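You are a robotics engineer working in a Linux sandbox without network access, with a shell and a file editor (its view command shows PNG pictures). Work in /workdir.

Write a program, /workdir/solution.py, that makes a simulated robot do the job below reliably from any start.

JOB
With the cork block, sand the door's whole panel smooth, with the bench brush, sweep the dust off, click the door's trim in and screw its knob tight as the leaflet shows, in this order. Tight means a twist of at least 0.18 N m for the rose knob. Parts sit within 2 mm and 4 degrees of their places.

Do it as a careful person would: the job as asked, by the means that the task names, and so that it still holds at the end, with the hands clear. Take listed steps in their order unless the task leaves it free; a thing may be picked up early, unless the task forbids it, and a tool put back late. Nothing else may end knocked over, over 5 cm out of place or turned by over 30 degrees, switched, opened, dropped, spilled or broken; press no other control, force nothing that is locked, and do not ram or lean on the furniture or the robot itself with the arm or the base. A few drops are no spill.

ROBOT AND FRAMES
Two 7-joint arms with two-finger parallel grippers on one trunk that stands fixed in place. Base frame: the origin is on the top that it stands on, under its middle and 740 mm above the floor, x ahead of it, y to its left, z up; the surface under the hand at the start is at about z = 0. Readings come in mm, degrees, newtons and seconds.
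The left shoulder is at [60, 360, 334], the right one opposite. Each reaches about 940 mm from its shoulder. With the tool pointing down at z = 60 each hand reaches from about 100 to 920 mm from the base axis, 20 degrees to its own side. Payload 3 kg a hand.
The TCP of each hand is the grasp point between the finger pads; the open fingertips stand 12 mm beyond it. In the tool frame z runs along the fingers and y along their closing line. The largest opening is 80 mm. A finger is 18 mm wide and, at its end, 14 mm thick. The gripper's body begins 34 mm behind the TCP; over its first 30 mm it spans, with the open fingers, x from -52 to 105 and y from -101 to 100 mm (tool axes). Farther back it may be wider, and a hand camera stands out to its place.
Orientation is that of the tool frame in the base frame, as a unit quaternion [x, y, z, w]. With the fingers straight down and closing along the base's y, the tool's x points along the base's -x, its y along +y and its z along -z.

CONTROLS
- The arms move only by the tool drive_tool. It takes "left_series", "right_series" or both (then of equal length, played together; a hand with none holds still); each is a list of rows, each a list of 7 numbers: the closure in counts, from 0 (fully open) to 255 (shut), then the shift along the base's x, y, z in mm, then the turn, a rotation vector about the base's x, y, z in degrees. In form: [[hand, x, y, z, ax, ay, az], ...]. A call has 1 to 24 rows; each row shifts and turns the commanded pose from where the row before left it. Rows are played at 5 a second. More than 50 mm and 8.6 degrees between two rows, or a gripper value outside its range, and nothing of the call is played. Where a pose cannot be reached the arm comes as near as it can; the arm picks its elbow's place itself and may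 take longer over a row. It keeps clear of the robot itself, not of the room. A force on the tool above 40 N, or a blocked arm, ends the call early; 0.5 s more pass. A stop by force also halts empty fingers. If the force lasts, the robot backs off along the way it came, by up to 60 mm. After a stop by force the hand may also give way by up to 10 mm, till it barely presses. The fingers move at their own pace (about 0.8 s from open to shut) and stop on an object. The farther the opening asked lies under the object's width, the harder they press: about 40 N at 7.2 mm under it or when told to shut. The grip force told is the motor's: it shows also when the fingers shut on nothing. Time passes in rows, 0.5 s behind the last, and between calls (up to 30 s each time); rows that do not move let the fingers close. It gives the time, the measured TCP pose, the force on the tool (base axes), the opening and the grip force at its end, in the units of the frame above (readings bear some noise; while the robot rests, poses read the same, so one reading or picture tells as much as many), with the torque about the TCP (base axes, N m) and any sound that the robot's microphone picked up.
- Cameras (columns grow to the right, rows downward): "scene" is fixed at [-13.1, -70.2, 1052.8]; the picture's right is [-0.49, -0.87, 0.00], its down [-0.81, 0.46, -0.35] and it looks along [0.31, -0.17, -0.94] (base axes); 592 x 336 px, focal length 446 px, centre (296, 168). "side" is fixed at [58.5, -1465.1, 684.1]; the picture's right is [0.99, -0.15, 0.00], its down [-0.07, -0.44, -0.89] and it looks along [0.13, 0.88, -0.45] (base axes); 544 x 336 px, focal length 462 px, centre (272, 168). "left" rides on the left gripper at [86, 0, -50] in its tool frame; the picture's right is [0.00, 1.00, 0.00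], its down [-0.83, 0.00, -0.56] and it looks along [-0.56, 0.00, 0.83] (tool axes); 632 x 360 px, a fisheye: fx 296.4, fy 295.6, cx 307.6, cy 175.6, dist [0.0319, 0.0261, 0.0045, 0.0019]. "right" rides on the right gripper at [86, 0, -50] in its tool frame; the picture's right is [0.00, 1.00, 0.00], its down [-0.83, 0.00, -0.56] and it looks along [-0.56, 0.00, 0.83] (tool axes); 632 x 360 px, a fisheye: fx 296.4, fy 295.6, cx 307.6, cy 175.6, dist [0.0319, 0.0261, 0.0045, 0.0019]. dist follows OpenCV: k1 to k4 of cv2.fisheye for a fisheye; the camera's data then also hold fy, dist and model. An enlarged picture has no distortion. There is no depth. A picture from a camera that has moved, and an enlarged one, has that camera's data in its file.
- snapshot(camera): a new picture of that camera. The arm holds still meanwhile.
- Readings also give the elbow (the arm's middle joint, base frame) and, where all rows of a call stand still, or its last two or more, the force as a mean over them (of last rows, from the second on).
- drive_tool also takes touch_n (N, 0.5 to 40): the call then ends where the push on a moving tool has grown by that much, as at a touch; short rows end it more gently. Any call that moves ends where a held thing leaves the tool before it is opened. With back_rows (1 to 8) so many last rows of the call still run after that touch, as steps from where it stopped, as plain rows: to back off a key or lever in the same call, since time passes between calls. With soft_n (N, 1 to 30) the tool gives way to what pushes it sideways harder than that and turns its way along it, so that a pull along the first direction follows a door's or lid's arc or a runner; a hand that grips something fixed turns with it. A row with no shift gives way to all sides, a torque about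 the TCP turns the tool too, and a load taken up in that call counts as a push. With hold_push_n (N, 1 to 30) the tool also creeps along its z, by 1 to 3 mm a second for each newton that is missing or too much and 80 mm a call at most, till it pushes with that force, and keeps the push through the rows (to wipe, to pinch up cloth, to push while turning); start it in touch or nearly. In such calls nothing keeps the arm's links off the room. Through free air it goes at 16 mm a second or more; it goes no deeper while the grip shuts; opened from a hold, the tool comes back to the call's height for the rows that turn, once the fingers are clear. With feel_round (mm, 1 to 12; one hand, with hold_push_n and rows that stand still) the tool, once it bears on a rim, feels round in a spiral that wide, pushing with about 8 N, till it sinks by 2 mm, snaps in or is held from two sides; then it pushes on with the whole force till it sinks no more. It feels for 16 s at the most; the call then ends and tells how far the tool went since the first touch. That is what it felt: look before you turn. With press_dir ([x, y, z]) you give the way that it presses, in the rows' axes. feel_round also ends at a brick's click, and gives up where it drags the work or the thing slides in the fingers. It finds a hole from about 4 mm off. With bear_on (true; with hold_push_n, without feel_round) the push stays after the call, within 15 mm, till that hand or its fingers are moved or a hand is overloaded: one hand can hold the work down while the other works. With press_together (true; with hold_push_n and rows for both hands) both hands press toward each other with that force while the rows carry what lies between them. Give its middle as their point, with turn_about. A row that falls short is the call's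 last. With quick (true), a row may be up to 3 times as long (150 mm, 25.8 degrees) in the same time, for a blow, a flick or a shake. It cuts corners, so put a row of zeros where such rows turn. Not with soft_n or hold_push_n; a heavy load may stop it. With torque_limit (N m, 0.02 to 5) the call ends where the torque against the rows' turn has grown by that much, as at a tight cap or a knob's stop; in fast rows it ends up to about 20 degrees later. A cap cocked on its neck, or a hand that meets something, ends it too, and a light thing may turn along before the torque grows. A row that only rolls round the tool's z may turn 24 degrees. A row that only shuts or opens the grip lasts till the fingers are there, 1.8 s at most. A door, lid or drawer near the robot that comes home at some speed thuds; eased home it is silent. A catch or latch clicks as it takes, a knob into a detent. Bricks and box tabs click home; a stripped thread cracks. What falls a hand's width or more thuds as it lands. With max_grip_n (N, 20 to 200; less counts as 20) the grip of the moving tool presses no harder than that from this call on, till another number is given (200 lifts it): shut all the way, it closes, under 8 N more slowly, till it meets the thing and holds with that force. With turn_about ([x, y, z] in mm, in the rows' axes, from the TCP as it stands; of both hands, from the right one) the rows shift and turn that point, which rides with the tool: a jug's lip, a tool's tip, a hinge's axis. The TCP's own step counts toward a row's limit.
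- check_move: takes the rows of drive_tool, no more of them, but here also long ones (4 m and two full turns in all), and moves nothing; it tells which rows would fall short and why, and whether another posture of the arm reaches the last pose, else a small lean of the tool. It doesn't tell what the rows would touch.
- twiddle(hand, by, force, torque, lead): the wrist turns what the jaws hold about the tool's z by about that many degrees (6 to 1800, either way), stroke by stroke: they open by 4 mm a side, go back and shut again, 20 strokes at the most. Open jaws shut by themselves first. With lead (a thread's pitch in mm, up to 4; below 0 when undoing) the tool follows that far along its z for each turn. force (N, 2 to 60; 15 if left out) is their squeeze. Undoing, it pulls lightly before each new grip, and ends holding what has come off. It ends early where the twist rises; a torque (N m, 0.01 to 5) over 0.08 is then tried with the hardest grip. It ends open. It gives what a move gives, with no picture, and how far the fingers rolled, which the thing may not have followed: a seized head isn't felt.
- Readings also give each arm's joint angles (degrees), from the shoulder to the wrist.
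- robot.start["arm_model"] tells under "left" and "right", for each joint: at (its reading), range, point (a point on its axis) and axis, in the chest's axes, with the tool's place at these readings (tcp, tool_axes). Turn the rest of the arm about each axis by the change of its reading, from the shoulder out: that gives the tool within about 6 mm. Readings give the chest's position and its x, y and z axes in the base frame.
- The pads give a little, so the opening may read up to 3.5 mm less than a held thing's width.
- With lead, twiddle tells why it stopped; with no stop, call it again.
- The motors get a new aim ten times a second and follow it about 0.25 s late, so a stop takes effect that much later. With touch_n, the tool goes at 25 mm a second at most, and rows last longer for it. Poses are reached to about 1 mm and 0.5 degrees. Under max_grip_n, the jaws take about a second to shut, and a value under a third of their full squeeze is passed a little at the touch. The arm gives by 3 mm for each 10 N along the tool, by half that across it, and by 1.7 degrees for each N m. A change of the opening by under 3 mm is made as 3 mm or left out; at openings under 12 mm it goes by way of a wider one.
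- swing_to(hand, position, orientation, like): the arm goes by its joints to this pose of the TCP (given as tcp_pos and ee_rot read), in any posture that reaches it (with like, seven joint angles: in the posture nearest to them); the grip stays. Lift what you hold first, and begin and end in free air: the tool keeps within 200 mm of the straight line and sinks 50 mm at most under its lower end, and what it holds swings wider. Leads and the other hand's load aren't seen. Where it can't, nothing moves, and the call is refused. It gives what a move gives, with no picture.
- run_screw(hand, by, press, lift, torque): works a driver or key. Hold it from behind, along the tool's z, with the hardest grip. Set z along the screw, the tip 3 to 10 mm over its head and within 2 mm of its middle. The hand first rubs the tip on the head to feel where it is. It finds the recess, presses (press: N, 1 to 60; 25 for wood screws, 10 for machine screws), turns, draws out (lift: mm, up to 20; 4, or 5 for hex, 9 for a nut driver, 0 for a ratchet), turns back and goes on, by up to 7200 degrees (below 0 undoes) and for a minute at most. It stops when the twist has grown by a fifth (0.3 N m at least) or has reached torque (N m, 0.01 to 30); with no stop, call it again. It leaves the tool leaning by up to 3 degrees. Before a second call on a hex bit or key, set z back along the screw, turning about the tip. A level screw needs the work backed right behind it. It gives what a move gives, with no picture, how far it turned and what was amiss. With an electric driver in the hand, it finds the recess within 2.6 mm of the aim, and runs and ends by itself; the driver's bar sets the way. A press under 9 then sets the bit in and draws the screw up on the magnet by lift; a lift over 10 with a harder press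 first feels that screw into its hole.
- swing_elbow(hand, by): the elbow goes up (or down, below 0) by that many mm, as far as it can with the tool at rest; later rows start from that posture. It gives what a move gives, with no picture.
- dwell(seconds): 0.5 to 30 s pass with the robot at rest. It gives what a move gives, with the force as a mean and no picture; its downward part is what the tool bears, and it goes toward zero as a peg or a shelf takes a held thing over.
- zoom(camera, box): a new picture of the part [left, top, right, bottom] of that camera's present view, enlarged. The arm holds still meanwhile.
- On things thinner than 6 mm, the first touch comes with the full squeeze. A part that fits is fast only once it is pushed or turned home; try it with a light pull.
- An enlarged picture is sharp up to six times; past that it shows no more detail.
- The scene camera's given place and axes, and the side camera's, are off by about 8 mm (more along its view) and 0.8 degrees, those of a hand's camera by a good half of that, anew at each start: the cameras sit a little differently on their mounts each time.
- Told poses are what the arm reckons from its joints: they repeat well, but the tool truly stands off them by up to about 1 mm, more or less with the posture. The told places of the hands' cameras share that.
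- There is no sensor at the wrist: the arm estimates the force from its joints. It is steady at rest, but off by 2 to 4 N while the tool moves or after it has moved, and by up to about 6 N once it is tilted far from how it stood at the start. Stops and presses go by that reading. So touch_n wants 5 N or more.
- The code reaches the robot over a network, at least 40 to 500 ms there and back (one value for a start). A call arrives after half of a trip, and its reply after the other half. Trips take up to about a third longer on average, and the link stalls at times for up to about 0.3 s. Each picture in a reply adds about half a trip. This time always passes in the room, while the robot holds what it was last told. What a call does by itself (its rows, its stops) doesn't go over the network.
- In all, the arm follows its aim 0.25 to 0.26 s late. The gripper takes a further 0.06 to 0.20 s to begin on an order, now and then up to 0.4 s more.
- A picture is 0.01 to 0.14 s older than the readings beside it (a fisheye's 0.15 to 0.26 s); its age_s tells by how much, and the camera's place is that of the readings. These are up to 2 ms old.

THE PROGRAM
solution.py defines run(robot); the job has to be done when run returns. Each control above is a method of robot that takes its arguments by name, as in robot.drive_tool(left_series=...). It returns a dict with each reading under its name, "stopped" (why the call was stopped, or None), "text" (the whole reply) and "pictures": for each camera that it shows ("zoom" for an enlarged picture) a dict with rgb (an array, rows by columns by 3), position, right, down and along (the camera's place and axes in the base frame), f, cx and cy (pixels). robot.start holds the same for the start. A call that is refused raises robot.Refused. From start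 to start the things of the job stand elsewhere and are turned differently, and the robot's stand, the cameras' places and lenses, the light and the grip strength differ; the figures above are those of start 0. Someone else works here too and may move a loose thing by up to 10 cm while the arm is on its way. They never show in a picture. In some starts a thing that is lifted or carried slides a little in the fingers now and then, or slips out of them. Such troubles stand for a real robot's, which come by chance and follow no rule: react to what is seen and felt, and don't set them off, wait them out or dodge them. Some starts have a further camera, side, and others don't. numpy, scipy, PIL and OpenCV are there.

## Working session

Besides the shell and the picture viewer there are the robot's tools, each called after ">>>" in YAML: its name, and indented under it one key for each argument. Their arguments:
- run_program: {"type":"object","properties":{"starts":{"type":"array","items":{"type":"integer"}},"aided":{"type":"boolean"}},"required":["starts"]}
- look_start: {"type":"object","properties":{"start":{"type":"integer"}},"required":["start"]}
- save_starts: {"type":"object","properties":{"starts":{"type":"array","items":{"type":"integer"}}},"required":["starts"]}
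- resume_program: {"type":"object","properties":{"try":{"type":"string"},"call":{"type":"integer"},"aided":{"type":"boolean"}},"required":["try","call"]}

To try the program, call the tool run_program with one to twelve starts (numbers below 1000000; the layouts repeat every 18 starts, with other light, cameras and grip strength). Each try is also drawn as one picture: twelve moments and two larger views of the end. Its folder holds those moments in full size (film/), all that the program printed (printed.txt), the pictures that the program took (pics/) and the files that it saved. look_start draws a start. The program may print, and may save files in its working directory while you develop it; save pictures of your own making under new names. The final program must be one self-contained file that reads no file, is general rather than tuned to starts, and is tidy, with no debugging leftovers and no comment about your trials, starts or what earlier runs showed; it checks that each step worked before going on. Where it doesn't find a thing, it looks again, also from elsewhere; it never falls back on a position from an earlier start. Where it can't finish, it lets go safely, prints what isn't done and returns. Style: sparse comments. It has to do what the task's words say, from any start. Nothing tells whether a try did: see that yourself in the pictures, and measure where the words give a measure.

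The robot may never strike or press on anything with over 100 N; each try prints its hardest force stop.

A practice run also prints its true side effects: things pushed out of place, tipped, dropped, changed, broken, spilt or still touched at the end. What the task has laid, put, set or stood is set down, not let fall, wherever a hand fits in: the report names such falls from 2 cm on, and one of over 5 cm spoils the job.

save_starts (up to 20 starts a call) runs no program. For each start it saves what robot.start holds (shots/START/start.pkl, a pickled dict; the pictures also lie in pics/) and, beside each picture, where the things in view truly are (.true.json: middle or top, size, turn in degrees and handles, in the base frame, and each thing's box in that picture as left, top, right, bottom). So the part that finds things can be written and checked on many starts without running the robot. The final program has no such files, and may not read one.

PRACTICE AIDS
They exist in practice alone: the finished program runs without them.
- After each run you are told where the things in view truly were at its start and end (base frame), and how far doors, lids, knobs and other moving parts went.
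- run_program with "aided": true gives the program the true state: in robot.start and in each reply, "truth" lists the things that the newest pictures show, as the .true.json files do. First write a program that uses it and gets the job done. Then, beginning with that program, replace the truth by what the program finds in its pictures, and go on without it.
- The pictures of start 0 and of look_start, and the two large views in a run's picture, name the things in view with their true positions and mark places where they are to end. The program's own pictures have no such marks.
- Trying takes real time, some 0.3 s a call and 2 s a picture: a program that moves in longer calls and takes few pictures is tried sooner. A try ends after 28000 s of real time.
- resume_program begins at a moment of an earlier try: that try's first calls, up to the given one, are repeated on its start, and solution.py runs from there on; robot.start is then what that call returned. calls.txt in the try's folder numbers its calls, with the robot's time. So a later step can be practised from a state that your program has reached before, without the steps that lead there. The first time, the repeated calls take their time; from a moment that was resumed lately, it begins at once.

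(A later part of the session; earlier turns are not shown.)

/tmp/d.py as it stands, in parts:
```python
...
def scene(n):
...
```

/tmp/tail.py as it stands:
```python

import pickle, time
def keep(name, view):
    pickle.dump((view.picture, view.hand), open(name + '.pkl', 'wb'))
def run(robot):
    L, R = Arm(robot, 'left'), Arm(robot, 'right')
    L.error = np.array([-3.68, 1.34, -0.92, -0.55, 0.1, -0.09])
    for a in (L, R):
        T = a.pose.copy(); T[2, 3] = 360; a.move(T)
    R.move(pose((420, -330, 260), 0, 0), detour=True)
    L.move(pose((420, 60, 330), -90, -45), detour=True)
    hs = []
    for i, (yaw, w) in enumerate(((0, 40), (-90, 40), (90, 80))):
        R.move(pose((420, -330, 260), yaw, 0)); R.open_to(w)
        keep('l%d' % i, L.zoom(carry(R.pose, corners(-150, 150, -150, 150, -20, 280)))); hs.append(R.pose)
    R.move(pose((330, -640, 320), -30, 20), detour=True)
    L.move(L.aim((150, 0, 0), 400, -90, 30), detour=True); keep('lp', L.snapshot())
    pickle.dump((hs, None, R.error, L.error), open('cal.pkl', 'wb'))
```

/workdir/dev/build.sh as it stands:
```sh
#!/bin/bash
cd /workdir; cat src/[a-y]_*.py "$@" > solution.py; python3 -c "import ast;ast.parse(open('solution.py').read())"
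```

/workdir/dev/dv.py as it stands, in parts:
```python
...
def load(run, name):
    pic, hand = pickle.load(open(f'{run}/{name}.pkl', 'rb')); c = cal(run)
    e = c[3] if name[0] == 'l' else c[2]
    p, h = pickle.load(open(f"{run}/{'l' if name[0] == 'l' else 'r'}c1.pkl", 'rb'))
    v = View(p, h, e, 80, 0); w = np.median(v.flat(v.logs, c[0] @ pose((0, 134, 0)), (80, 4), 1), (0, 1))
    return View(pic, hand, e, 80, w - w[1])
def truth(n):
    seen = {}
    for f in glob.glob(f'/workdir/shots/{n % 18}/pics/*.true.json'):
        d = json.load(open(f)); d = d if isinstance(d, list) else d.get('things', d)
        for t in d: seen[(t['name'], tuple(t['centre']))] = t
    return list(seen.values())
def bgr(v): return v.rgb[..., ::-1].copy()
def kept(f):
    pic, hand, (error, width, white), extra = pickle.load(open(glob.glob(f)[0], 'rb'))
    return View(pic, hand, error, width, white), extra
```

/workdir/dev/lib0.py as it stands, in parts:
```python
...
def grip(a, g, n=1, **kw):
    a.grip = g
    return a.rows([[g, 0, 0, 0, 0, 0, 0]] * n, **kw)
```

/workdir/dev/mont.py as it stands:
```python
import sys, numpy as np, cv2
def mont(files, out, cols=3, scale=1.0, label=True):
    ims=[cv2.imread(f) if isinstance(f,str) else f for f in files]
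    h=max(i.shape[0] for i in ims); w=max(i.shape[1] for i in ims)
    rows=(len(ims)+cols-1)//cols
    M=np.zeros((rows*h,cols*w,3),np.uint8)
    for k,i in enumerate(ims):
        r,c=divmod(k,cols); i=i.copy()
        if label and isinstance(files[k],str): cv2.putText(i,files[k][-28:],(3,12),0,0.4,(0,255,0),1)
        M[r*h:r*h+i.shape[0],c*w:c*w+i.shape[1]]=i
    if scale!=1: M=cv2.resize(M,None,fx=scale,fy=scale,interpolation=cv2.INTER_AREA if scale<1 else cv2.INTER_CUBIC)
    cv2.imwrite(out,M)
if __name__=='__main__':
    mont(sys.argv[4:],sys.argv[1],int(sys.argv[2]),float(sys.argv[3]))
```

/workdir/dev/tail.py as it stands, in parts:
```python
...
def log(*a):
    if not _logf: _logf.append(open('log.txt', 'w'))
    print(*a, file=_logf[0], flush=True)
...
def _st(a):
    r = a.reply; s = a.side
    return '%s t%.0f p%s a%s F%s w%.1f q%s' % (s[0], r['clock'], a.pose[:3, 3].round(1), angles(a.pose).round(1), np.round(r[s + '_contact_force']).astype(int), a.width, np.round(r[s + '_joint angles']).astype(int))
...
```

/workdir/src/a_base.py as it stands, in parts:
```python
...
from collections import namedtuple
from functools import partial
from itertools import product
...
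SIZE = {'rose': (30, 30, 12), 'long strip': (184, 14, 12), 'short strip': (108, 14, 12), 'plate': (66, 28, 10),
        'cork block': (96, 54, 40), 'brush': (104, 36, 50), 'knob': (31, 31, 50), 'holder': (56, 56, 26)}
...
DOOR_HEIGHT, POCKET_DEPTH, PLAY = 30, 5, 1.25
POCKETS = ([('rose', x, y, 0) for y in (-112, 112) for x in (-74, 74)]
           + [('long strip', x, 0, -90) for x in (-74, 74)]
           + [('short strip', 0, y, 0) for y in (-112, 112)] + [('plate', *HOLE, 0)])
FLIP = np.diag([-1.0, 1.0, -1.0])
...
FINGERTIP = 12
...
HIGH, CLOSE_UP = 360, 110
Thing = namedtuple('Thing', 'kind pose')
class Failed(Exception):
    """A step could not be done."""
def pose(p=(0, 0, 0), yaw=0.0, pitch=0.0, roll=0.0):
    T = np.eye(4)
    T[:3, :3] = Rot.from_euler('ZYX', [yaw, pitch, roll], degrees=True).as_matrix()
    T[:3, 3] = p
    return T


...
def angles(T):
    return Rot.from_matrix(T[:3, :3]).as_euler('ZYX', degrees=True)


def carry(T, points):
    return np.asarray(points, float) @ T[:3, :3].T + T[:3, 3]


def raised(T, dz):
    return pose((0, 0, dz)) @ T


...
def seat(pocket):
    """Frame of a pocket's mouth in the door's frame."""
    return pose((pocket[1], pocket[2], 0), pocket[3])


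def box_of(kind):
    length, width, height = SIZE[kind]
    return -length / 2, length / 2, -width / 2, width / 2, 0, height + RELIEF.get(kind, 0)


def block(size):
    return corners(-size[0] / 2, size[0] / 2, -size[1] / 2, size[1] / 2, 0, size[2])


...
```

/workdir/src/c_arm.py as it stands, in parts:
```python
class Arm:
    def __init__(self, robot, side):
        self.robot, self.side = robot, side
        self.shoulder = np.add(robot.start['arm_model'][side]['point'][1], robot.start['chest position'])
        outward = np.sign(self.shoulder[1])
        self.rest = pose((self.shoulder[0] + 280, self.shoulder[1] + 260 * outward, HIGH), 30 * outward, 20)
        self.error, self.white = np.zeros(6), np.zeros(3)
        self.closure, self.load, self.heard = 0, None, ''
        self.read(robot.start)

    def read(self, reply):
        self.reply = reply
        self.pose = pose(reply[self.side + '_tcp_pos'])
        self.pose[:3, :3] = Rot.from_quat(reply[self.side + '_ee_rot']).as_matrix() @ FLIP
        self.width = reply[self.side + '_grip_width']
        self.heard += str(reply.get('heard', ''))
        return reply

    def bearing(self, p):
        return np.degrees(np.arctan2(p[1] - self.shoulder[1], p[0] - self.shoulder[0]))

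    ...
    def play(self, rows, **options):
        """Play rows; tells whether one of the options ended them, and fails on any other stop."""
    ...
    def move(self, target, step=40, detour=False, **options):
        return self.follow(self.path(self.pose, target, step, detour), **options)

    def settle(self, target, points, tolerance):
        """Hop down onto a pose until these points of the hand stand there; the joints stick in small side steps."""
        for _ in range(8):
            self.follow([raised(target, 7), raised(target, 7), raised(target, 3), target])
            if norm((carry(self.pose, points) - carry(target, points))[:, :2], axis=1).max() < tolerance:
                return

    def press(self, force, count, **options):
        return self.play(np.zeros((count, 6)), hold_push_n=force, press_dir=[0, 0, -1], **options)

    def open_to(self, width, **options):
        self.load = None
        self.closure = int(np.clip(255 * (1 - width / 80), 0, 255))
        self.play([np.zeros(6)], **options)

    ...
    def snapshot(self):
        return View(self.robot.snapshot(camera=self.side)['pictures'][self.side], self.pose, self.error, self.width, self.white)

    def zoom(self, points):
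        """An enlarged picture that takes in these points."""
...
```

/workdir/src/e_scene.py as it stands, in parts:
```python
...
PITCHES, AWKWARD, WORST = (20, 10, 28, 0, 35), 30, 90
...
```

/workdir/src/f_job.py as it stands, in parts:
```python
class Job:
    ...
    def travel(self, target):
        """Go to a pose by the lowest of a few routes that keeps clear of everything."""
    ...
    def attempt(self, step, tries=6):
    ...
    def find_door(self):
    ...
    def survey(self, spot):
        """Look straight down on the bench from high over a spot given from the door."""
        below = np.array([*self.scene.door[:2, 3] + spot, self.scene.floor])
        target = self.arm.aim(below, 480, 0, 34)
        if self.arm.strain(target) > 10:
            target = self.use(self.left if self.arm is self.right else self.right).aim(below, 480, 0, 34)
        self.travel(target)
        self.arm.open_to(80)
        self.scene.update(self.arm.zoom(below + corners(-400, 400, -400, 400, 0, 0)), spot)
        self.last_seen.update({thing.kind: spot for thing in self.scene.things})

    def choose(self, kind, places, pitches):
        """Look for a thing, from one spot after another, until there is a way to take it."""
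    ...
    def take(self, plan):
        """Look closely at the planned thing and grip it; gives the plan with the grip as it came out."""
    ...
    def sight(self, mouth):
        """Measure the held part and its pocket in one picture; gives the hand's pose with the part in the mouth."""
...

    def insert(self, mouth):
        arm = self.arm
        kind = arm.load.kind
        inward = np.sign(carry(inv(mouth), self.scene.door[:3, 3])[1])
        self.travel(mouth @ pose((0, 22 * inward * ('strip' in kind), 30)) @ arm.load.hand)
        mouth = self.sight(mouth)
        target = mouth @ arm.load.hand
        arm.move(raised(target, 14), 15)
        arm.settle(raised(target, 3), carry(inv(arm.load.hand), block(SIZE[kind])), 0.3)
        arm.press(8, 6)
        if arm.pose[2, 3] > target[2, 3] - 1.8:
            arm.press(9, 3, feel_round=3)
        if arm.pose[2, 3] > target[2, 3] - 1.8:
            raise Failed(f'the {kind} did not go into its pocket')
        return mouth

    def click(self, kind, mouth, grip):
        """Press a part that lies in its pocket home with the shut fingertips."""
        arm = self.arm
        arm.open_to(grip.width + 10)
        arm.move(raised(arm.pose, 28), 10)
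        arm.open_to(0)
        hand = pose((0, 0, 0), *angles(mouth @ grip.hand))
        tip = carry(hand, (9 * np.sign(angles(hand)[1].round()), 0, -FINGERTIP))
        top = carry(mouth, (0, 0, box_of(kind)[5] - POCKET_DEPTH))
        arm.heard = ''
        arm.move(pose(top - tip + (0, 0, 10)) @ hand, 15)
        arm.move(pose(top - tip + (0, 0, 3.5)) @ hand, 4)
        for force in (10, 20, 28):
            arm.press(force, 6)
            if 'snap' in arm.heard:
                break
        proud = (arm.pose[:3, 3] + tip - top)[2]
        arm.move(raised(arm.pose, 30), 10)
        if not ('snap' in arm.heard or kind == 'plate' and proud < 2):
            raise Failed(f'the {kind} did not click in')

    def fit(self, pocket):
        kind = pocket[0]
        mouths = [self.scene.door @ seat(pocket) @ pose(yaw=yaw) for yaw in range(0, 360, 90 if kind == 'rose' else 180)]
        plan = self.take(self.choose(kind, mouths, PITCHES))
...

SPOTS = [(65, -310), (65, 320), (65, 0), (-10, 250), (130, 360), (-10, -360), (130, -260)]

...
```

```bash
cd /workdir; sed -n '/^def run/,$p' runs/015_start0/solution.py | head -50; cut -c1-260 runs/015_start0/printed.txt | tail -22; python3 -c "
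import pickle
s=pickle.load(open('shots/0/start.pkl','rb'))
print(s['arm_model']['right']['range'], s['arm_model']['left']['range'])"
```

```text
def run(robot):
    a = Arm(robot, 'right'); a.grip = 255
    st(a, 'resume')
    p = np.array([335.6, -446.6, a.p[2]])
    for z in np.arange(76, 62, -1.):
        o = a.go([p[0], p[1], z]); st(a, 'z')
        if o['right_contact_force'][2] > 9 or o['stopped']: break
    for i in range(3):
        a.take(robot.dwell(seconds=2)); st(a, 'dwell')
    grip(a, 100); st(a, 'open')
    for i in range(3):
        a.take(robot.dwell(seconds=4)); st(a, 'dwell')
    shot(a, 'tend', (307, 230), 130)
z [ 336.1 -447.    70.4] F [1.4, -4.7, 2.5] T [0.08, -0.15, -0.02] w 29.5 39.5 q [ 88.  39. -80. 167.  83.  38. -71.] 188.8 []
     [([335.0, -447.0, 49.0], -91.0, 0)] [([335.0, -447.0, 36.0], -90.0, 6)]
z [ 336.1 -446.9   70.4] F [4.2, -7.9, 2.7] T [0.21, -0.1, -0.06] w 29.5 40.0 q [ 88.  39. -80. 167.  83.  38. -71.] 189.8 []
     [([335.0, -447.0, 49.0], -91.0, 0)] [([335.0, -447.0, 36.0], -90.0, 6)]
z [ 336.  -447.    70.4] F [5.3, -8.2, 3.1] T [0.16, -0.18, -0.01] w 29.5 39.8 q [ 88.  39. -80. 167.  83.  38. -71.] 190.7 []
     [([335.0, -447.0, 49.0], -91.0, 0)] [([335.0, -447.0, 36.0], -90.0, 6)]
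z [ 336.  -446.9   70.4] F [4.4, -8.6, 16.5] T [0.53, -0.24, -0.08] w 29.5 40.2 q [ 88.  39. -80. 167.  83.  37. -71.] 191.6 []
     [([335.0, -447.0, 49.0], -91.0, 0)] [([335.0, -447.0, 36.0], -90.0, 6)]
dwell [ 336.  -447.    70.4] F [3.5, -4.0, 15.0] T [0.12, 0.06, -0.14] w 29.5 40.0 q [ 88.  39. -80. 167.  83.  37. -71.] 194.3 []
     [([335.0, -447.0, 49.0], -91.0, 0)] [([335.0, -447.0, 36.0], -90.0, 6)]
dwell [ 336.  -446.9   70.4] F [2.8, -6.0, 15.3] T [0.35, -0.06, -0.19] w 29.5 40.2 q [ 88.  39. -80. 167.  83.  37. -71.] 197.1 []
     [([335.0, -447.0, 49.0], -91.0, 0)] [([335.0, -447.0, 36.0], -90.0, 6)]
dwell [ 336.  -446.9   70.4] F [2.8, -7.1, 15.3] T [0.56, -0.08, -0.09] w 29.5 40.1 q [ 88.  39. -80. 167.  83.  37. -71.] 199.8 []
     [([335.0, -447.0, 49.0], -91.0, 0)] [([335.0, -447.0, 36.0], -90.0, 6)]
open [ 336.  -447.    70.3] F [-0.5, -2.7, 3.2] T [0.35, -0.14, -0.16] w 48.5 0.2 q [ 88.  39. -80. 167.  83.  37. -71.] 201.5 []
     [([335.0, -447.0, 49.0], -91.0, 0)] [([335.0, -447.0, 36.0], -90.0, 6)]
dwell [ 336.  -447.    70.3] F [-0.5, -2.7, 3.1] T [0.34, -0.14, -0.16] w 48.5 0.1 q [ 88.  39. -80. 167.  83.  37. -71.] 206.3 []
     [([335.0, -447.0, 49.0], -91.0, 0)] [([335.0, -447.0, 36.0], -90.0, 6)]
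dwell [ 336.  -447.    70.3] F [-0.4, -2.8, 3.2] T [0.35, -0.13, -0.16] w 48.5 0.1 q [ 88.  39. -80. 167.  83.  37. -71.] 211.0 []
     [([335.0, -447.0, 49.0], -91.0, 0)] [([335.0, -447.0, 36.0], -90.0, 6)]
dwell [ 336.  -447.    70.3] F [-0.4, -2.7, 3.2] T [0.35, -0.12, -0.17] w 48.5 0.3 q [ 88.  39. -80. 167.  83.  37. -71.] 215.7 []
     [([335.0, -447.0, 49.0], -91.0, 0)] [([335.0, -447.0, 36.0], -90.0, 6)]
[[-164.0, 164.0], [-99.0, 99.0], [-164.0, 164.0], [6.0, 174.0], [-164.0, 164.0], [-33.0, 179.0], [-209.0, 119.0]] [[-164.0, 164.0], [-99.0, 99.0], [-164.0, 164.0], [6.0, 174.0], [-164.0, 164.0], [-33.0, 179.0], [-209.0, 119.0]]
```

```bash
cd /workdir; grep -E "^plan|settle|press|Trouble|sight|limit" runs/020_start0/printed.txt | sed -E 's/ q\[[^]]*\]//; s/ a\[[^]]*\]//; s/\(the readings are.*measured one//' | cut -c1-150 | sed -n 6,90p; python3 - <<'E'
exec(open('/workdir/dev/dv.py').read())
for n in range(18):
    t=truth(n); print(n, *[(x['name'][:6] if 'rose' not in x['name'] else 'knob', [int(c) for c in x['centre'][:2]]) for x in t if x['name'] in('rose knob','cork block','bench brush','leaf backplate')])
E
```

```text
    press 12  r t143 p[ 335.6 -283.9   57.4] F[-3 -2  9] w52.6 
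plan brush right cost 2 at [ 221. -676.   -1.] -18 grip [ 0.  0. 41.] [ 0. 20.] 54 to [ 335. -283.] -0
    press 7  r t245 p[ 335.4 -203.7   70.6] F[ 1 -4  5] w35.5 
plan rose right cost 2 at [448.  73.  -1.] 32 grip [ 0.  0. 19.] [ 0. 35.] 48 to [ 261. -395.] -0
    sight part [0.14 0.04 0.11] [-0.02  0.07 -0.01] mouth [ 0.47 -0.55 -0.04] [ 0.23  0.   -0.  ]
    settle miss [ 0.1   0.03 -0.06] [-0.02  0.07  0.01] z 52.0
    press 8  r t316 p[ 261.6 -395.6   49.8] F[ 2 -3  7] w28.8 
    press 9 {'feel_round': 3} r t321 p[ 261.3 -396.3   49.6] F[ 1 -2  3] w28.8 
Trouble: the rose did not go into its pocket
plan rose right cost 2 at [448.  73.  -1.] 31 grip [ 0.  0. 19.] [ 0. 35.] 48 to [ 261. -395.] -0
    sight part [-0.1   0.04  0.27] [ 0.14 -0.13 -0.17] mouth [ 0.4  -0.46 -0.05] [ 0.22  0.   -0.  ]
    settle miss [ 0.13  0.19 -0.39] [-0.02  0.37  0.04] z 50.7
    press 8  r t370 p[ 261.8 -395.6   45.4] F[ 2 -6  1] w29.0 
    press 10  r t378 p[ 261.9 -396.2   61.3] F[ 1 -3 10] w0.0 
    press 20  r t379 p[ 262.4 -396.    60.2] F[ 1 -2 18] w0.0 snap
plan rose right cost 1 at [345. 104.  -1.] 29 grip [ 0.  0. 18.] [ 0. 20.] 48 to [ 409. -396.] -0
    sight part [-0.18  0.06  0.67] [-0.4   0.06  0.27] mouth [ 0.67 -0.23 -0.02] [-0.02 -0.   -0.  ]
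    settle miss [-0.1   0.22 -0.14] [ 0.    0.18 -0.04] z 50.5
    press 8  r t423 p[ 409.9 -395.4   44.7] F[ 1 -4  3] w29.0 snap
    press 10  r t431 p[ 405.9 -395.7   60.7] F[ 0 -3 12] w0.0 
   STOP stopped in row 3 (right hand): the force on the tool passed its limit at 40 N  r t432 p[ 406.7 -395.7   59.8] F[ 2 -3  3] w0.0
    press 20  r t432 p[ 406.7 -395.7   59.8] F[ 2 -3  3] w0.0 snap
plan rose right cost 2 at [562.  47.  -1.] -28 grip [ 0.  0. 18.] [90. 20.] 48 to [ 261. -171.] -0
    sight part [-0.15  0.11  0.61] [ 0.06  0.2  -0.27] mouth [-0.56 -0.19 -0.08] [-0.08  0.01 -0.  ]
    settle miss [ 0.11 -0.09  0.12] [ 0.17 -0.   -0.18] z 50.5
    press 8  r t475 p[ 260.9 -171.    44.8] F[ 1 -6  8] w29.0 snap
    press 10  r t483 p[ 260.5 -175.9   60.8] F[-1 -3  8] w0.0 
   STOP stopped in row 3 (right hand): the force on the tool passed its limit at 40 N  r t484 p[ 261.6 -175.    60.7] F[ 1 -5  2] w0.0
    press 20  r t484 p[ 261.6 -175.    60.7] F[ 1 -5  2] w0.0 snap
plan rose right cost 4 at [357.  32.  -1.] 4 grip [ 0.  0. 18.] [90. 20.] 40 to [ 409. -172.] -0
    sight part [-0.04  0.18  0.57] [-0.08  0.13 -0.31] mouth [-0.5   0.42 -0.14] [ 0.39 -0.01 -0.  ]
    settle miss [-0.06 -0.01  0.52] [ 0.21  0.03 -0.13] z 49.9
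    press 8  r t518 p[ 408.7 -171.3   45.8] F[ 1 -2  2] w29.0 snap
    press 9 {'feel_round': 3} r t524 p[ 408.4 -171.4   45.1] F[ 2 -4  1] w29.0 snap
Trouble: the rose did not go into its pocket
plan rose right cost 4 at [357.  30.  -1.] 2 grip [ 0.  0. 18.] [90. 20.] 40 to [ 409. -172.] -0
    sight part [-0.08  0.11  0.47] [-0.31  0.26 -0.29] mouth [-0.44  0.22  0.04] [-0.02  0.   -0.  ]
    settle miss [-0.03 -0.06  0.54] [0.11 0.25 0.03] z 50.1
    press 8  r t569 p[ 409.2 -171.5   44.6] F[ 2 -3  5] w29.0 snap
    press 10  r t577 p[ 409.4 -175.3   60.7] F[ 2 -3 11] w0.0 
    press 20  r t578 p[ 409.3 -175.7   59.6] F[ 0 -4 19] w0.0 snap
plan long strip left cost 8 at [334. -17.  -1.] 3 grip [-30.   0.  18.] [ 0. 20.] 24 to [ 261. -283.] -90
    sight part [-0.03 -0.11  0.11] [0.2  0.49 0.05] mouth [ 0.43  0.58 -0.05] [ 0.2  -0.01 -0.  ]
    settle miss [-0.32  0.3  -0.12] [-0.25  0.12  0.26] z 50.3
    press 8  l t636 p[ 261.9 -252.7   44.8] F[-2  4  9] w13.0 
    press 10  l t645 p[ 261.6 -272.3   56.9] F[-1  1  9] w0.0 
    press 20  l t647 p[ 261.6 -272.3   56.6] F[-1  6 21] w0.0 
    press 28  l t649 p[ 261.5 -272.4   55.6] F[-4 12 27] w0.0 snap
plan long strip left cost 10 at [421. -58.  -1.] -3 grip [-15.   0.  16.] [0. 0.] 32 to [ 409. -284.] -90
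    sight part [ 0.28 -0.11  0.12] [-0.03  0.1   0.44] mouth [-0.17  0.7   0.  ] [ 0.22 -0.01 -0.  ]
    settle miss [-0.45 -0.17 -0.11] [-0.14 -0.31  0.07] z 48.4
    press 8  l t715 p[ 409.7 -268.4   42.4] F[-2  5  7] w13.0 snap
    press 10  l t723 p[ 411.1 -283.8   54.9] F[-1  3 10] w0.0 
    press 20  l t724 p[ 411.3 -283.8   54.7] F[-3  8 20] w0.0 
    press 28  l t726 p[ 411.3 -283.6   53.6] F[-7 13 28] w0.0 snap
plan short strip right cost 5 at [260.  27.  -1.] 4 grip [ 0.  0. 18.] [ 0. 20.] 32 to [ 335. -395.] -0
    sight part [-0.44 -0.02  0.04] [ 0.04  0.79 -0.27] mouth [ 0.48 -0.26  0.08] [-0.02 -0.16  0.01]
    settle miss [0.01 0.01 0.17] [0.03 0.37 0.15] z 50.9
    press 8  r t774 p[ 336.  -396.1   45.5] F[ 3 -2  1] w13.0 snap
    press 10  r t782 p[ 331.3 -395.8   57. ] F[ 1 -2  8] w0.0 
    press 20  r t784 p[ 331.  -395.7   55.6] F[ 0  0 19] w0.0 snap
plan short strip right cost 2 at [231.  82.  -1.] 26 grip [ 0.  0. 18.] [ 0. 20.] 32 to [ 335. -171.] -0
    sight part [0.68 0.16 5.78] [ 0.17 -7.12  0.03] mouth [0.01 0.02 0.  ] [-0.  0.  0.]
   STOP stopped in row 5 (right hand): the force on the tool passed its limit at 40 N  r t830 p[ 335.7 -171.6   45.1] F[ 2 -3  1] w13.0
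Trouble: stopped in row 5 (right hand): the force on the tool passed its limit at 40 N 
plan short strip right cost 2 at [231.  82.  -1.] 27 grip [ 0.  0. 18.] [ 0. 20.] 32 to [ 335. -171.] -0
    sight part [-0.25  0.02  0.2 ] [ 0.02  1.16 -0.14] mouth [ 0.08  0.08 -0.04] [-0.02 -0.   -0.  ]
    settle miss [-0.23  0.16  0.  ] [-0.   -0.34 -0.06] z 50.4
    press 8  r t875 p[ 335.1 -171.1   45.9] F[ 2 -3  3] w13.0 snap
    press 9 {'feel_round': 3} r t880 p[ 335.8 -171.6   44.8] F[ 1 -2  3] w13.0 snap
    press 10  r t888 p[ 331.2 -171.5   56.9] F[ 2 -3  9] w0.0 
    press 20  r t890 p[ 330.8 -171.    55.7] F[-3 -6 22] w0.0 snap
plan plate right cost 2 at [ 346. -671.   -1.] 8 grip [ 0.  0. 18.] [ 0. 20.] 46 to [ 335. -446.] -0
    sight part [ 0.93  0.04 -3.44] [-0.06 -1.53 -0.12] mouth [ 0.7  -0.49 -0.01] [-0.01 -0.    0.  ]
    settle miss [-0.07  0.05 -0.3 ] [0.31 0.   0.26] z 54.0
    press 8  r t935 p[ 335.4 -447.    49.2] F[ 2 -1  3] w26.6 snap
    press 10  r t942 p[ 331.  -447.4   50.8] F[ 0 -4  8] w0.0 
    press 20  r t944 p[ 331.1 -447.4   50.7] F[-4 -2 24] w0.0 
    press 28  r t946 p[ 331.1 -447.4   50.7] F[-5 -2 28] w0.0 
0 ('cork b', [285, -575]) ('bench ', [218, -677]) ('leaf b', [346, -671]) ('knob', [409, -561])
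1 ('cork b', [337, -560]) ('bench ', [310, -656]) ('leaf b', [487, -629]) ('knob', [464, -559])
2 ('cork b', [289, -582]) ('bench ', [304, -669]) ('leaf b', [421, -576]) ('knob', [505, -575])
3 ('cork b', [208, -550]) ('bench ', [245, -667]) ('leaf b', [365, -677]) ('knob', [514, -568])
4 ('cork b', [178, -587]) ('bench ', [225, -677]) ('leaf b', [534, -641]) ('knob', [569, -544])
5 ('cork b', [189, -558]) ('bench ', [192, -659]) ('leaf b', [360, -608]) ('knob', [460, -581])
6 ('cork b', [280, -562]) ('bench ', [295, -648]) ('leaf b', [426, -660]) ('knob', [510, -580])
7 ('cork b', [281, -568]) ('bench ', [194, -677]) ('leaf b', [525, -637]) ('knob', [500, -549])
8 ('cork b', [399, -558]) ('bench ', [298, -690]) ('leaf b', [375, -636]) ('knob', [529, -581])
9 ('cork b', [309, -590]) ('bench ', [161, -609]) ('leaf b', [561, -619]) ('knob', [496, -539])
10 ('cork b', [283, -570]) ('bench ', [287, -666]) ('leaf b', [434, -651]) ('knob', [479, -571])
11 ('cork b', [231, -572]) ('bench ', [300, -681]) ('leaf b', [504, -604]) ('knob', [401, -581])
12 ('cork b', [173, -580]) ('bench ', [291, -654]) ('leaf b', [353, -556]) ('knob', [480, -562])
13 ('cork b', [242, -591]) ('bench ', [405, -577]) ('leaf b', [493, -676]) ('knob', [527, -487])
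14 ('cork b', [203, -561]) ('bench ', [313, -670]) ('leaf b', [451, -676]) ('knob', [555, -563])
15 ('cork b', [359, -586]) ('bench ', [258, -682]) ('leaf b', [487, -644]) ('knob', [486, -576])
16 ('cork b', [307, -575]) ('bench ', [270, -669]) ('leaf b', [520, -655]) ('knob', [413, -580])
17 ('cork b', [384, -557]) ('bench ', [278, -671]) ('leaf b', [521, -631]) ('knob', [546, -531])
```

```bash
cd /workdir; python3 - <<'E'
s=open('src/c_arm.py').read()
s=s.replace("""        outward = np.sign(self.shoulder[1])
        self.rest = pose((self.shoulder[0] + 280, self.shoulder[1] + 260 * outward, HIGH), 30 * outward, 20)
""","""        self.outward = np.sign(self.shoulder[1])
        self.rest = pose((self.shoulder[0] + 280, self.shoulder[1] + 260 * self.outward, HIGH), 30 * self.outward, 20)
""")
s=s.replace("""        self.width = reply[self.side + '_grip_width']
""","""        self.width, self.joints = reply[self.side + '_grip_width'], reply[self.side + '_joint angles']
""")
s=s.replace("""    def settle(self,""","""    def straighten(self):
        \"\"\"High in free air: bring the elbow back up, as it wanders aside in the course of many moves.\"\"\"
        if abs(self.joints[2]) > 30:
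            T, turn = self.pose, -self.outward * self.bearing(self.pose[:3, 3])
            like = [turn, -10, 0, self.joints[3], 0, 70, turn + self.outward * angles(T)[0]]
            with suppress(self.robot.Refused):
                self.read(self.robot.swing_to(hand=self.side, position=T[:3, 3].tolist(), like=[float(q) for q in like],
                                              orientation=Rot.from_matrix(T[:3, :3] @ FLIP).as_quat().tolist()))

    def settle(self,""")
open('src/c_arm.py','w').write(s)
s=open('src/a_base.py').read()
s=s.replace("from functools import partial","from contextlib import suppress\nfrom functools import partial")
open('src/a_base.py','w').write(s)
s=open('src/f_job.py').read()
s=s.replace("""        self.travel(target)
        self.arm.open_to(80)
        self.scene.update""","""        self.travel(target)
        self.arm.straighten()
        self.arm.open_to(80)
        self.scene.update""")
a=s.index("    def insert(self"); b=s.index("SPOTS = [")
s=s[:a]+'''    def insert(self, mouth):
        """Set the held part into its pocket; gives the pocket's mouth as it was measured."""
        arm = self.arm
        kind = arm.load.kind
        inward = np.sign(carry(inv(mouth), self.scene.door[:3, 3])[1])
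        for _ in range(3):
            self.travel(mouth @ pose((0, 22 * inward * ('strip' in kind), 30)) @ arm.load.hand)
            measured = self.sight(mouth)
            target = measured @ arm.load.hand
            arm.move(raised(target, 14), 15)
            arm.settle(raised(target, 3), carry(inv(arm.load.hand), block(SIZE[kind])), 0.3)
            arm.heard = ''
            for feel in ({}, {'feel_round': 3}):
                arm.press(9, 9, **feel)
                if target[2, 3] - arm.pose[2, 3] > (0.8 if 'snap' in arm.heard else 1.8):
                    return measured
            arm.move(raised(arm.pose, 20), 7)
        raise Failed(f'the {kind} did not go into its pocket')

    def click(self, kind, mouth, grip):
        """Press a part that lies in its pocket home with the shut fingertips."""
        arm = self.arm
        arm.open_to(grip.width + 10)
        arm.move(raised(arm.pose, 28), 10)
        arm.open_to(0)
        hand = pose((0, 0, 0), *angles(mouth @ grip.hand))
        tip = carry(hand, (9 * np.sign(angles(hand)[1].round()), 0, -FINGERTIP))
        top = carry(mouth, (0, 0, box_of(kind)[5] - POCKET_DEPTH))
        arm.heard = ''
        arm.move(pose(top - tip + (0, 0, 10)) @ hand, 15)
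        arm.move(pose(top - tip + (0, 0, 3.5)) @ hand, 4)
        for force in (10, 15, 20, 25, 30):
            if arm.press(force, 4) or 'snap' in arm.heard:
                break
        else:
            if kind != 'plate':
                arm.move(raised(arm.pose, -3), 0.5, touch_n=9)
        proud = (arm.pose[:3, 3] + tip - top)[2]
        arm.move(raised(arm.pose, 35), 10)
        if not ('snap' in arm.heard or kind == 'plate' and proud < 2):
            raise Failed(f'the {kind} did not click in')

    def fit(self, pocket):
        kind = pocket[0]
        mouths = [self.scene.door @ seat(pocket) @ pose(yaw=yaw) for yaw in range(0, 360, 90 if kind == 'rose' else 180)]
        plan = self.take(self.choose(kind, mouths, PITCHES))
        mouth = self.insert(plan.place)
        self.click(kind, mouth, self.arm.load)
        self.scene.fitted.append(Thing(kind, raised(mouth, -POCKET_DEPTH)))

    # Knob

    def set_knob(self):
        """Stand the knob in the plate's hole."""
        hole = self.scene.fitted[-1].pose @ pose((0, 0, SIZE['plate'][2]))
        plan = self.take(self.choose('knob', [hole @ pose(yaw=yaw) for yaw in range(0, 360, 30)], PITCHES))
        arm = self.arm
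        target = plan.place @ arm.load.hand
        self.travel(raised(target, 14))
        arm.zoom(carry(hole, block((70, 70, 50))))
        arm.settle(raised(target, 5), np.zeros((1, 3)), 0.3)
        arm.zoom(carry(hole, block((40, 40, 30))))
        arm.press(6, 10)
        if target[2, 3] - arm.pose[2, 3] < 4:
            arm.press(8, 3, feel_round=4)
        if target[2, 3] - arm.pose[2, 3] < 4:
            raise Failed('the knob did not go into its hole')
        arm.open_to(50)
        arm.move(raised(arm.pose, 40), 10)
        arm.zoom(carry(hole, block((70, 70, 50))))


'''+s[b:]
open('src/f_job.py','w').write(s)
E
cat > dev/exp2.py <<'E'

def run(robot):
    job = Job(robot)
    job.find_door()
    job.attempt(partial(job.fit, POCKETS[-1]), 2)
    job.attempt(job.set_knob, 1)
    log(job.scene.fitted)
    log([t for t in robot.snapshot(camera='right').get('truth', []) if 'knob' in t['name'] or 'plate' in t['name']])
E
dev/build.sh dev/tail.py dev/exp2.py
```

```text
(no output)
```

>>> run_program:
  starts: [1]
  aided: true

```text
start 1: the program ran to its end; ended at 181 s after 108 calls; force stops 1, the hardest at 40 N; side effects: none; picture: runs/022_start1/film.png
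truly, at the start (base frame, mm): cork block middle [337.0, -560.0, 20.0], turned 4.0 degrees; rough door paint middle [335.0, -284.0, 31.0], turned -90.0 degrees; bench brush middle [310.0, -656.0, 25.0], turned -3.0 degrees; door dust middle [335.0, -284.0, 31.0], turned -90.0 degrees; leaf backplate middle [487.0, -629.0, 6.0], turned -90.0 degrees; corner rose middle [293.0, 111.0, 10.0], turned -114.0 degrees; corner rose middle [346.0, 38.0, 10.0], turned -109.0 degrees; corner rose middle [523.0, 116.0, 10.0], turned -129.0 degrees; corner rose middle [409.0, 86.0, 10.0], turned -64.0 degrees; long beading strip middle [352.0, -74.0, 8.0], turned -5.0 degrees; long beading strip middle [414.0, -20.0, 8.0], turned -2.0 degrees; short beading strip middle [209.0, 19.0, 8.0], turned -81.0 degrees; short beading strip middle [175.0, 81.0, 8.0], turned -63.0 degrees; rose knob middle [464.0, -559.0, 33.0], turned -66.0 degrees; door leaflet middle [581.0, -269.0, 133.0], turned -90.0 degrees; knob holder middle [464.0, -559.0, 13.0], turned -66.0 degrees
truly, at the end (base frame, mm): cork block middle [337.0, -560.0, 20.0], turned 4.0 degrees; rough door paint middle [335.0, -284.0, 31.0], turned -90.0 degrees; bench brush middle [310.0, -656.0, 25.0], turned -3.0 degrees; door dust middle [335.0, -284.0, 31.0], turned -90.0 degrees; leaf backplate middle [335.0, -447.0, 31.0], turned -90.0 degrees; corner rose middle [293.0, 111.0, 10.0], turned -114.0 degrees; corner rose middle [346.0, 38.0, 10.0], turned -109.0 degrees; corner rose middle [523.0, 116.0, 10.0], turned -129.0 degrees; corner rose middle [409.0, 86.0, 10.0], turned -64.0 degrees; long beading strip middle [352.0, -74.0, 8.0], turned -5.0 degrees; long beading strip middle [414.0, -20.0, 8.0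], turned -2.0 degrees; short beading strip middle [209.0, 19.0, 8.0], turned -81.0 degrees; short beading strip middle [175.0, 81.0, 8.0], turned -63.0 degrees; rose knob middle [335.0, -447.0, 49.0], turned -65.0 degrees; knob holder middle [464.0, -559.0, 13.0], turned -66.0 degrees; door leaflet middle [581.0, -269.0, 133.0], turned -90.0 degrees
```

```bash
cd /workdir; cat > dev/lg.sh <<'E'
#!/bin/bash
sed -E 's/stopped in row ([0-9]+) \([a-z]+ hand\): the force on the tool/row \1/; s/\(the readings are.*measured one//; s/changed by as much.*tool got/touch/' "$@" | cut -c1-${W:-190}
E
chmod +x dev/lg.sh; dev/lg.sh runs/022_start1/log.txt; cat > /tmp/z.py <<'E'
exec(open('/workdir/dev/dv.py').read())
fs=sorted(sum([glob.glob(g) for g in sys.argv[3:]],[]))
mont([bgr(kept(f)[0]) for f in fs],'dev/m1.png',int(sys.argv[1]),float(sys.argv[2])); print([f[-22:-4] for f in fs])
E
python3 /tmp/z.py 3 0.75 'runs/022_start1/*set_knob.pkl'
```

```text
door [ 334.98 -283.85   29.98] [-0.03  0.02  0.03] [ 0.7   2.16 -1.81  0.21 -0.32  0.55] [-1.62 -5.81  2.09 -0.05  0.18  0.05]
plan plate right cost 7 at [ 488. -631.   -0.] -1 grip [ 0.  0. 18.] [-90.  20.] 80 to [ 335. -447.] -0
  took, close-up shift [-1.1  1.5  0. ] r t82 p[ 486.7 -629.6   42.3] a[-90.2  19.8  -0.4] F[ 0 -1 -1] w65.6 q[-32  29  -3 125  27  41  32]
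    sight part [ 0.08 -0.38  0.26] [ 0.06 -0.33 -0.05] mouth [ 0.15 -0.37 -0.08] [-0.01 -0.    0.01]
    settle miss [-0.58  0.48  0.32] [-0.17 -0.04 -0.02] z 50.1
    press 9  r t103 p[ 334.9 -447.2   47.3] a[-90.   20.2  -0.2] F[0 1 3] w65.2 q[-21   7   2 165  52  24  21] 
   STOP row 9 passed its limit at 40 N  r t106 p[ 334.6 -448.2   45.4] a[-90.4  20.4  -0.2] F[0 0 2] w65.2 q[-21   8   2 164  53  24  20]
   note ['the right tool went since the first touch: [0.0, -0.7, 0.5]']
    press 9 {'feel_round': 3} r t106 p[ 334.6 -448.2   45.4] a[-90.4  20.4  -0.2] F[0 0 2] w65.2 q[-21   8   2 164  53  24  20] 
    sight part [-0.05  0.07 -2.2 ] [-0.04  0.07 -0.01] mouth [ 0.2  -0.46  0.27] [-0.    0.    0.02]
    settle miss [-0.15  0.05  0.27] [ 0.19 -0.15  0.07] z 52.6
    press 9  r t114 p[ 335.  -447.3   47.4] a[-90.   20.   -0.2] F[-1  0  1] w65.2 q[-20   7   2 165  52  24  21] 
    press 10  r t122 p[ 336.  -443.3   50.5] a[-90.2  20.   -0.2] F[-3  2 11] w0.0 q[-20   6   2 165  52  24  22] 
    press 15  r t124 p[ 336.  -443.3   50.5] a[-90.2  20.   -0.2] F[-4  2 15] w0.0 q[-20   6   2 165  52  24  22] 
    press 20  r t125 p[ 336.  -443.3   50.5] a[-90.2  20.   -0.2] F[-4  3 18] w0.0 q[-20   6   2 165  52  24  22] 
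    press 25  r t127 p[ 336.  -443.3   50.5] a[-90.2  20.   -0.2] F[-6  4 26] w0.0 q[-20   6   2 165  52  24  22] 
    press 30  r t128 p[ 336.  -443.3   50.4] a[-90.1  20.   -0.2] F[-7  6 33] w0.0 q[-19   6   2 165  52  24  22] 
   SHORT [ 336. -443.   85.] [-90.  20.  -0.] r t130 p[ 335.6 -443.    76.7] a[-90.3  20.1  -0.5] F[-1  0  0] w0.0 q[-20  -1   0 167  44  28  29]
plan knob right cost 2 at [ 465. -559.    8.] 0 grip [ 0.  0. 42.] [ 0. 10.] 49 to [ 335. -447.] -0
  took, close-up shift [-0.2 -0.4  0. ] r t153 p[ 464.1 -559.2   74.8] a[-0.5  9.9 -0. ] F[-1  1  0] w29.8 q[-15  17 -10 140  -3  32 -22]
    settle miss [ 0.22 -0.25  0.02] [0.16 0.19 0.2 ] z 81.9
    press 6  r t173 p[ 335.4 -447.2   73.8] a[ 0.1 10.2  0.2] F[-2 -1  2] w29.8 q[-10  -1  -7 169  -8  22 -10] 
   STOP stopped in row 3 (right hand): it sank and bears again, or is held from two sides; the commanded pose is now the measured one r t178 p[ 334.9 -447.1   65.8] a[ 0.4 10.   0.1] F[-2  1
   note ['the right tool went since the first touch: [0.0, 0.0, 0.0]']
    press 8 {'feel_round': 4} r t178 p[ 334.9 -447.1   65.8] a[ 0.4 10.   0.1] F[-2  1  2] w29.6 q[-10   1  -8 169  -8  20 -10] 
[Thing(kind='plate', pose=array([[   1.  ,    0.  ,    0.  ,  335.1 ],
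       [  -0.  ,    1.  ,   -0.  , -447.31],
       [  -0.  ,    0.  ,    1.  ,   25.17],
       [   0.  ,    0.  ,    0.  ,    1.  ]]))]
[{'name': 'leaf backplate', 'centre': [335.0, -447.0, 31.0], 'size': [28.0, 66.0, 11.0], 'yaw': -90.0, 'tilt': 0, 'foot_top_z': [25.0, 36.0]}, {'name': 'rose knob', 'centre': [335.0, -447.0,
['tart1/017_set_knob', 'tart1/018_set_knob', 'tart1/019_set_knob']
```

View /workdir/dev/m1.png

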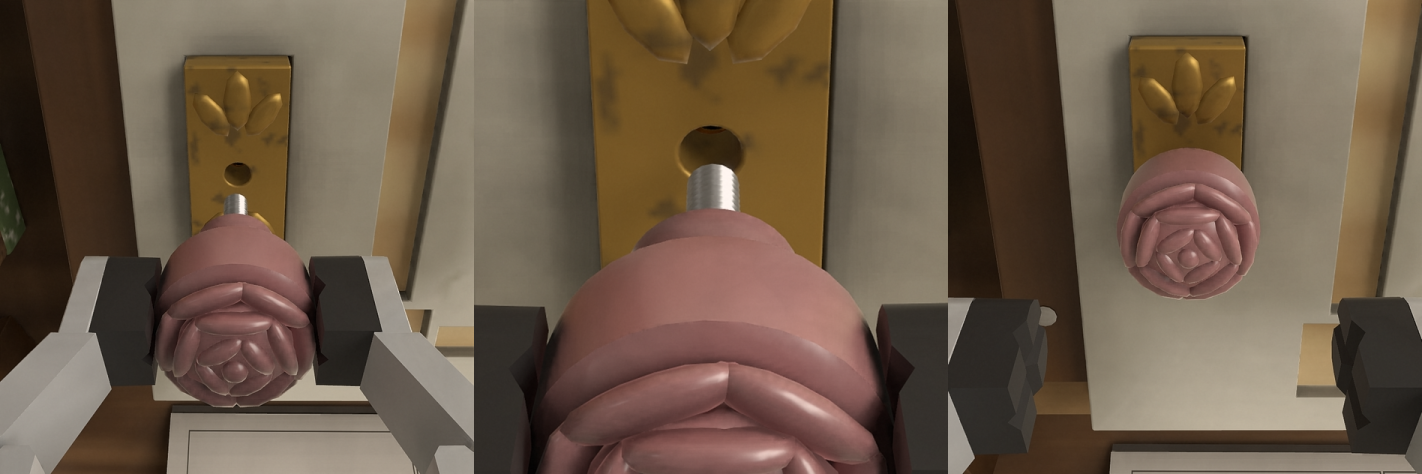

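```bash
cd /workdir; grep -c -i "snap\b\|heard" runs/0*/printed.txt | grep -v ":0"; grep -h -o -i "heard[^]]*" runs/0[01]*/printed.txt | sort | uniq -c; for r in 009 010 011; do echo == $r;  grep -n -B3 -A3 "heard" runs/${r}_start0/printed.txt | sed -E 's/ q \[[^]]*\]//; s/ T \[[^]]*\]//' | cut -c1-140 | head -34; done
```

```text
runs/009_start0/printed.txt:5
runs/010_start0/printed.txt:1
runs/020_start0/printed.txt:26
      1 heard', 'stopped in row 6 (right hand)', 'truth', 'pictures'
      1 heard: pop'
      3 heard: snap'
      1 heard: snap', 'stopped in row 6 (right hand): it sank and bears again, or is held from two sides; the commanded pose is now the measured one'
== 009
27-[('corner', [261.0, -396.0, 36.0], -90.0, 0)]
28-  dz [ 261.8 -395.7   49. ] F [-2.4, -1.6, 18.6] w 28.8 40.1 35.5 []
29-[('corner', [262.0, -396.0, 36.0], -90.0, 0)]
30:  dz [ 261.7 -395.9   47.7] F [-3.5, -1.2, 19.4] w 28.8 39.6 36.2 ['heard: snap']
31-[('corner', [261.0, -396.0, 35.0], -90.0, 0)]
32-  dz [ 261.7 -395.9   47.7] F [-3.3, -0.7, 22.9] w 28.8 40.0 37.0 []
33-[('corner', [261.0, -396.0, 35.0], -90.0, 0)]
--
41-[('corner', [261.0, -396.0, 35.0], -90.0, 0)]
42-  up [ 261.6 -395.9   47.7] F [2.9, -1.4, -5.3] w 28.8 39.8 41.2 []
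43-[('corner', [261.0, -396.0, 35.0], -90.0, 0)]
44:  up [ 261.3 -395.7   53.2] F [3.2, -1.3, -1.2] w 28.8 39.7 42.0 ['heard: pop']
45-[('corner', [261.0, -396.0, 40.0], -90.0, 0)]
46-  up [ 261.5 -395.7   55.8] F [2.5, -0.8, -0.3] w 28.8 40.3 42.8 []
47-[('corner', [261.0, -396.0, 43.0], -90.0, 0)]
--
65- hop [ 0.  -0.2  2.1]
66- hop [-0.1  0.   1.8]
67- hop [-0.4  0.1  2.3]
68:push [ 261.3 -171.3   45.6] F [-2.1, -3.2, 16.6] w 29.0 40.2 72.9 ['heard: snap']
69-[('corner', [261.0, -396.0, 36.0], -90.0, 0), ('corner', [262.0, -172.0, 36.0], -90.0, 1)]
70-push [ 260.8 -171.8   45.2] F [-6.1, -6.7, 13.7] w 29.0 39.5 74.7 []
71-[('corner', [261.0, -396.0, 36.0], -90.0, 0), ('corner', [261.0, -172.0, 35.0], -90.0, 0)]
--
100- hop [-0.9 -0.6  1.4]
101- hop [ 0.6 -0.3  2.1]
102-STOP stopped in row 6 (right hand): it sank and bears again, or is held from two sides; the commanded pose is now the measured one
103:feel [ 409.9 -396.1   42.4] F [2.0, -3.8, 1.5] w 29.0 40.4 113.8 ['the right tool went since the first touch: [-0.5, -0.1, -0.8]', 'hear
104:[('corner', [409.0, -396.0, 35.0], -90.0, 0), ('corner', [261.0, -396.0, 36.0], -90.0, 0), ('corner', [261.0, -172.0, 35.0], -90.0, 0)] 
105-  up [ 409.9 -396.1   42.5] F [4.4, -4.1, -8.3] w 29.0 40.0 114.7 []
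106-[('corner', [409.0, -396.0, 35.0], -90.0, 0), ('corner', [261.0, -396.0, 36.0], -90.0, 0), ('corner', [261.0, -172.0, 35.0], -90.0, 0)]
107-[('corner', [409.0, -396.0, 35.0], -90.0, 0), ('corner', [261.0, -396.0, 36.0], -90.0, 0), ('corner', [261.0, -172.0, 35.0], -90.0, 0)]
== 010
11-released [([261.0, 24.0, 8.0], -86.0, 0), ([335.0, -396.0, 34.0], -90.0, 0)]
12-push [ 336.6 -395.7   56.7] F [0.1, -1.8, 9.9] w 0.0 31.1 143.9 []
13-[([261.0, 24.0, 8.0], -86.0, 0), ([335.0, -396.0, 34.0], -90.0, 1)]
14:push [ 336.  -395.7   55.5] F [-5.0, -1.1, 21.0] w 0.0 30.7 146.1 ['heard: snap']
15-[([261.0, 24.0, 8.0], -86.0, 0), ([335.0, -396.0, 33.0], -90.0, 0)]
16-push [ 336.  -395.7   55.4] F [-6.9, -0.9, 28.1] w 0.0 31.4 148.3 []
17-[([261.0, 24.0, 8.0], -86.0, 0), ([335.0, -396.0, 33.0], -90.0, 0)]
== 011
```

```bash
cd /workdir; tail -4 runs/022_start1/calls.txt; cat >> dev/tail.py <<'E'
_rd2 = Arm.read
def _read2(self, reply):
    if reply.get('heard') and reply is not self.robot.start: log('   heard', reply['heard'], 't%.0f' % reply['clock'])
    return _rd2(self, reply)
Arm.read = _read2
def resumed(robot, n):
    s = _pk.load(open('/workdir/shots/%d/start.pkl' % (n % 18), 'rb'))
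    class R:
        start = {**s, **{k: v for k, v in robot.start.items() if k != 'pictures'}}
        def __getattr__(self, k): return getattr(robot, k)
    return R()
def tr(r, *names):
    return [(t['name'][:9], t['centre'], t['yaw'], t['tilt']) for t in r.get('truth', []) if any(n in t['name'] for n in names)]
E
cat > dev/exp3.py <<'E'

def run(robot):
    robot = resumed(robot, 1)
    arm = Arm(robot, 'right')
    arm.open_to(50)
    T = pose((335.1, -447.3, 66), 90)
    arm.move(raised(pose((335.1, -447.3, 66), 0), 35)); log(_st(arm))
    arm.read(robot.swing_elbow(hand='right', by=-100)); log(_st(arm))
    arm.settle(pose((335.1, -447.3, 61), 0), np.zeros((1, 3)), 0.3); log(_st(arm))
    def roll(by, **o):
        n = int(abs(by) // 24) + 1
        return arm.play([(0, 0, 0, 0, 0, by / n)] * n, **o)
    roll(arm.joints[6] + 170); log(_st(arm))
    for i in range(13):
        arm.open_to(0, max_grip_n=20)
        s = roll(-240, torque_limit=0.3); log('turn', _st(arm), arm.reply['right_torque'])
        arm.open_to(44)
        roll(arm.joints[6] + 170); log('back', _st(arm), tr(robot.snapshot(camera='right'), 'rose knob'))
        if s and i > 8: break
E
dev/build.sh dev/tail.py dev/exp3.py
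```

```text
105 178.6 s drive_tool
106 180.4 s drive_tool
107 180.6 s zoom
108 180.8 s snapshot
```

>>> resume_program:
  try: "022_start1"
  call: 106
  aided: true

```text
start 1: the program crashed; ended at 202 s after 16 calls; force stops 1, the hardest at 40 N; side effects: none; picture: runs/023_start1/film.png
truly, at the start (base frame, mm): cork block middle [337.0, -560.0, 20.0], turned 4.0 degrees; rough door paint middle [335.0, -284.0, 31.0], turned -90.0 degrees; bench brush middle [310.0, -656.0, 25.0], turned -3.0 degrees; door dust middle [335.0, -284.0, 31.0], turned -90.0 degrees; leaf backplate middle [487.0, -629.0, 6.0], turned -90.0 degrees; corner rose middle [293.0, 111.0, 10.0], turned -114.0 degrees; corner rose middle [346.0, 38.0, 10.0], turned -109.0 degrees; corner rose middle [523.0, 116.0, 10.0], turned -129.0 degrees; corner rose middle [409.0, 86.0, 10.0], turned -64.0 degrees; long beading strip middle [352.0, -74.0, 8.0], turned -5.0 degrees; long beading strip middle [414.0, -20.0, 8.0], turned -2.0 degrees; short beading strip middle [209.0, 19.0, 8.0], turned -81.0 degrees; short beading strip middle [175.0, 81.0, 8.0], turned -63.0 degrees; rose knob middle [464.0, -559.0, 33.0], turned -66.0 degrees; door leaflet middle [581.0, -269.0, 133.0], turned -90.0 degrees; knob holder middle [464.0, -559.0, 13.0], turned -66.0 degrees
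truly, at the end (base frame, mm): cork block middle [337.0, -560.0, 20.0], turned 4.0 degrees; rough door paint middle [335.0, -284.0, 31.0], turned -90.0 degrees; bench brush middle [310.0, -656.0, 25.0], turned -3.0 degrees; door dust middle [335.0, -284.0, 31.0], turned -90.0 degrees; leaf backplate middle [335.0, -447.0, 31.0], turned -90.0 degrees; corner rose middle [293.0, 111.0, 10.0], turned -114.0 degrees; corner rose middle [346.0, 38.0, 10.0], turned -109.0 degrees; corner rose middle [523.0, 116.0, 10.0], turned -129.0 degrees; corner rose middle [409.0, 86.0, 10.0], turned -64.0 degrees; long beading strip middle [352.0, -74.0, 8.0], turned -5.0 degrees; long beading strip middle [414.0, -20.0, 8.0], turned -2.0 degrees; short beading strip middle [209.0, 19.0, 8.0], turned -81.0 degrees; short beading strip middle [175.0, 81.0, 8.0], turned -63.0 degrees; rose knob middle [335.0, -447.0, 48.0], turned 54.0 degrees; knob holder middle [464.0, -559.0, 13.0], turned -66.0 degrees; door leaflet middle [581.0, -269.0, 133.0], turned -90.0 degrees
Traceback (most recent call last):
  File "solution.py", line 1022, in run
    roll(arm.joints[6] + 170); log('back', _st(arm), tr(robot.snapshot(camera='right'), 'rose knob'))
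    ~~~~^^^^^^^^^^^^^^^^^^^^^
  File "solution.py", line 1016, in roll
    return arm.play([(0, 0, 0, 0, 0, by / n)] * n, **o)
           ~~~~~~~~^^^^^^^^^^^^^^^^^^^^^^^^^^^^^^^^^^^^
  File "solution.py", line 325, in play
    raise Failed(stopped)
<run_path>.Failed: stopped in row 10 (right hand): the arm was blocked (arm near the robot's body); the commanded pose is now the measured one
```

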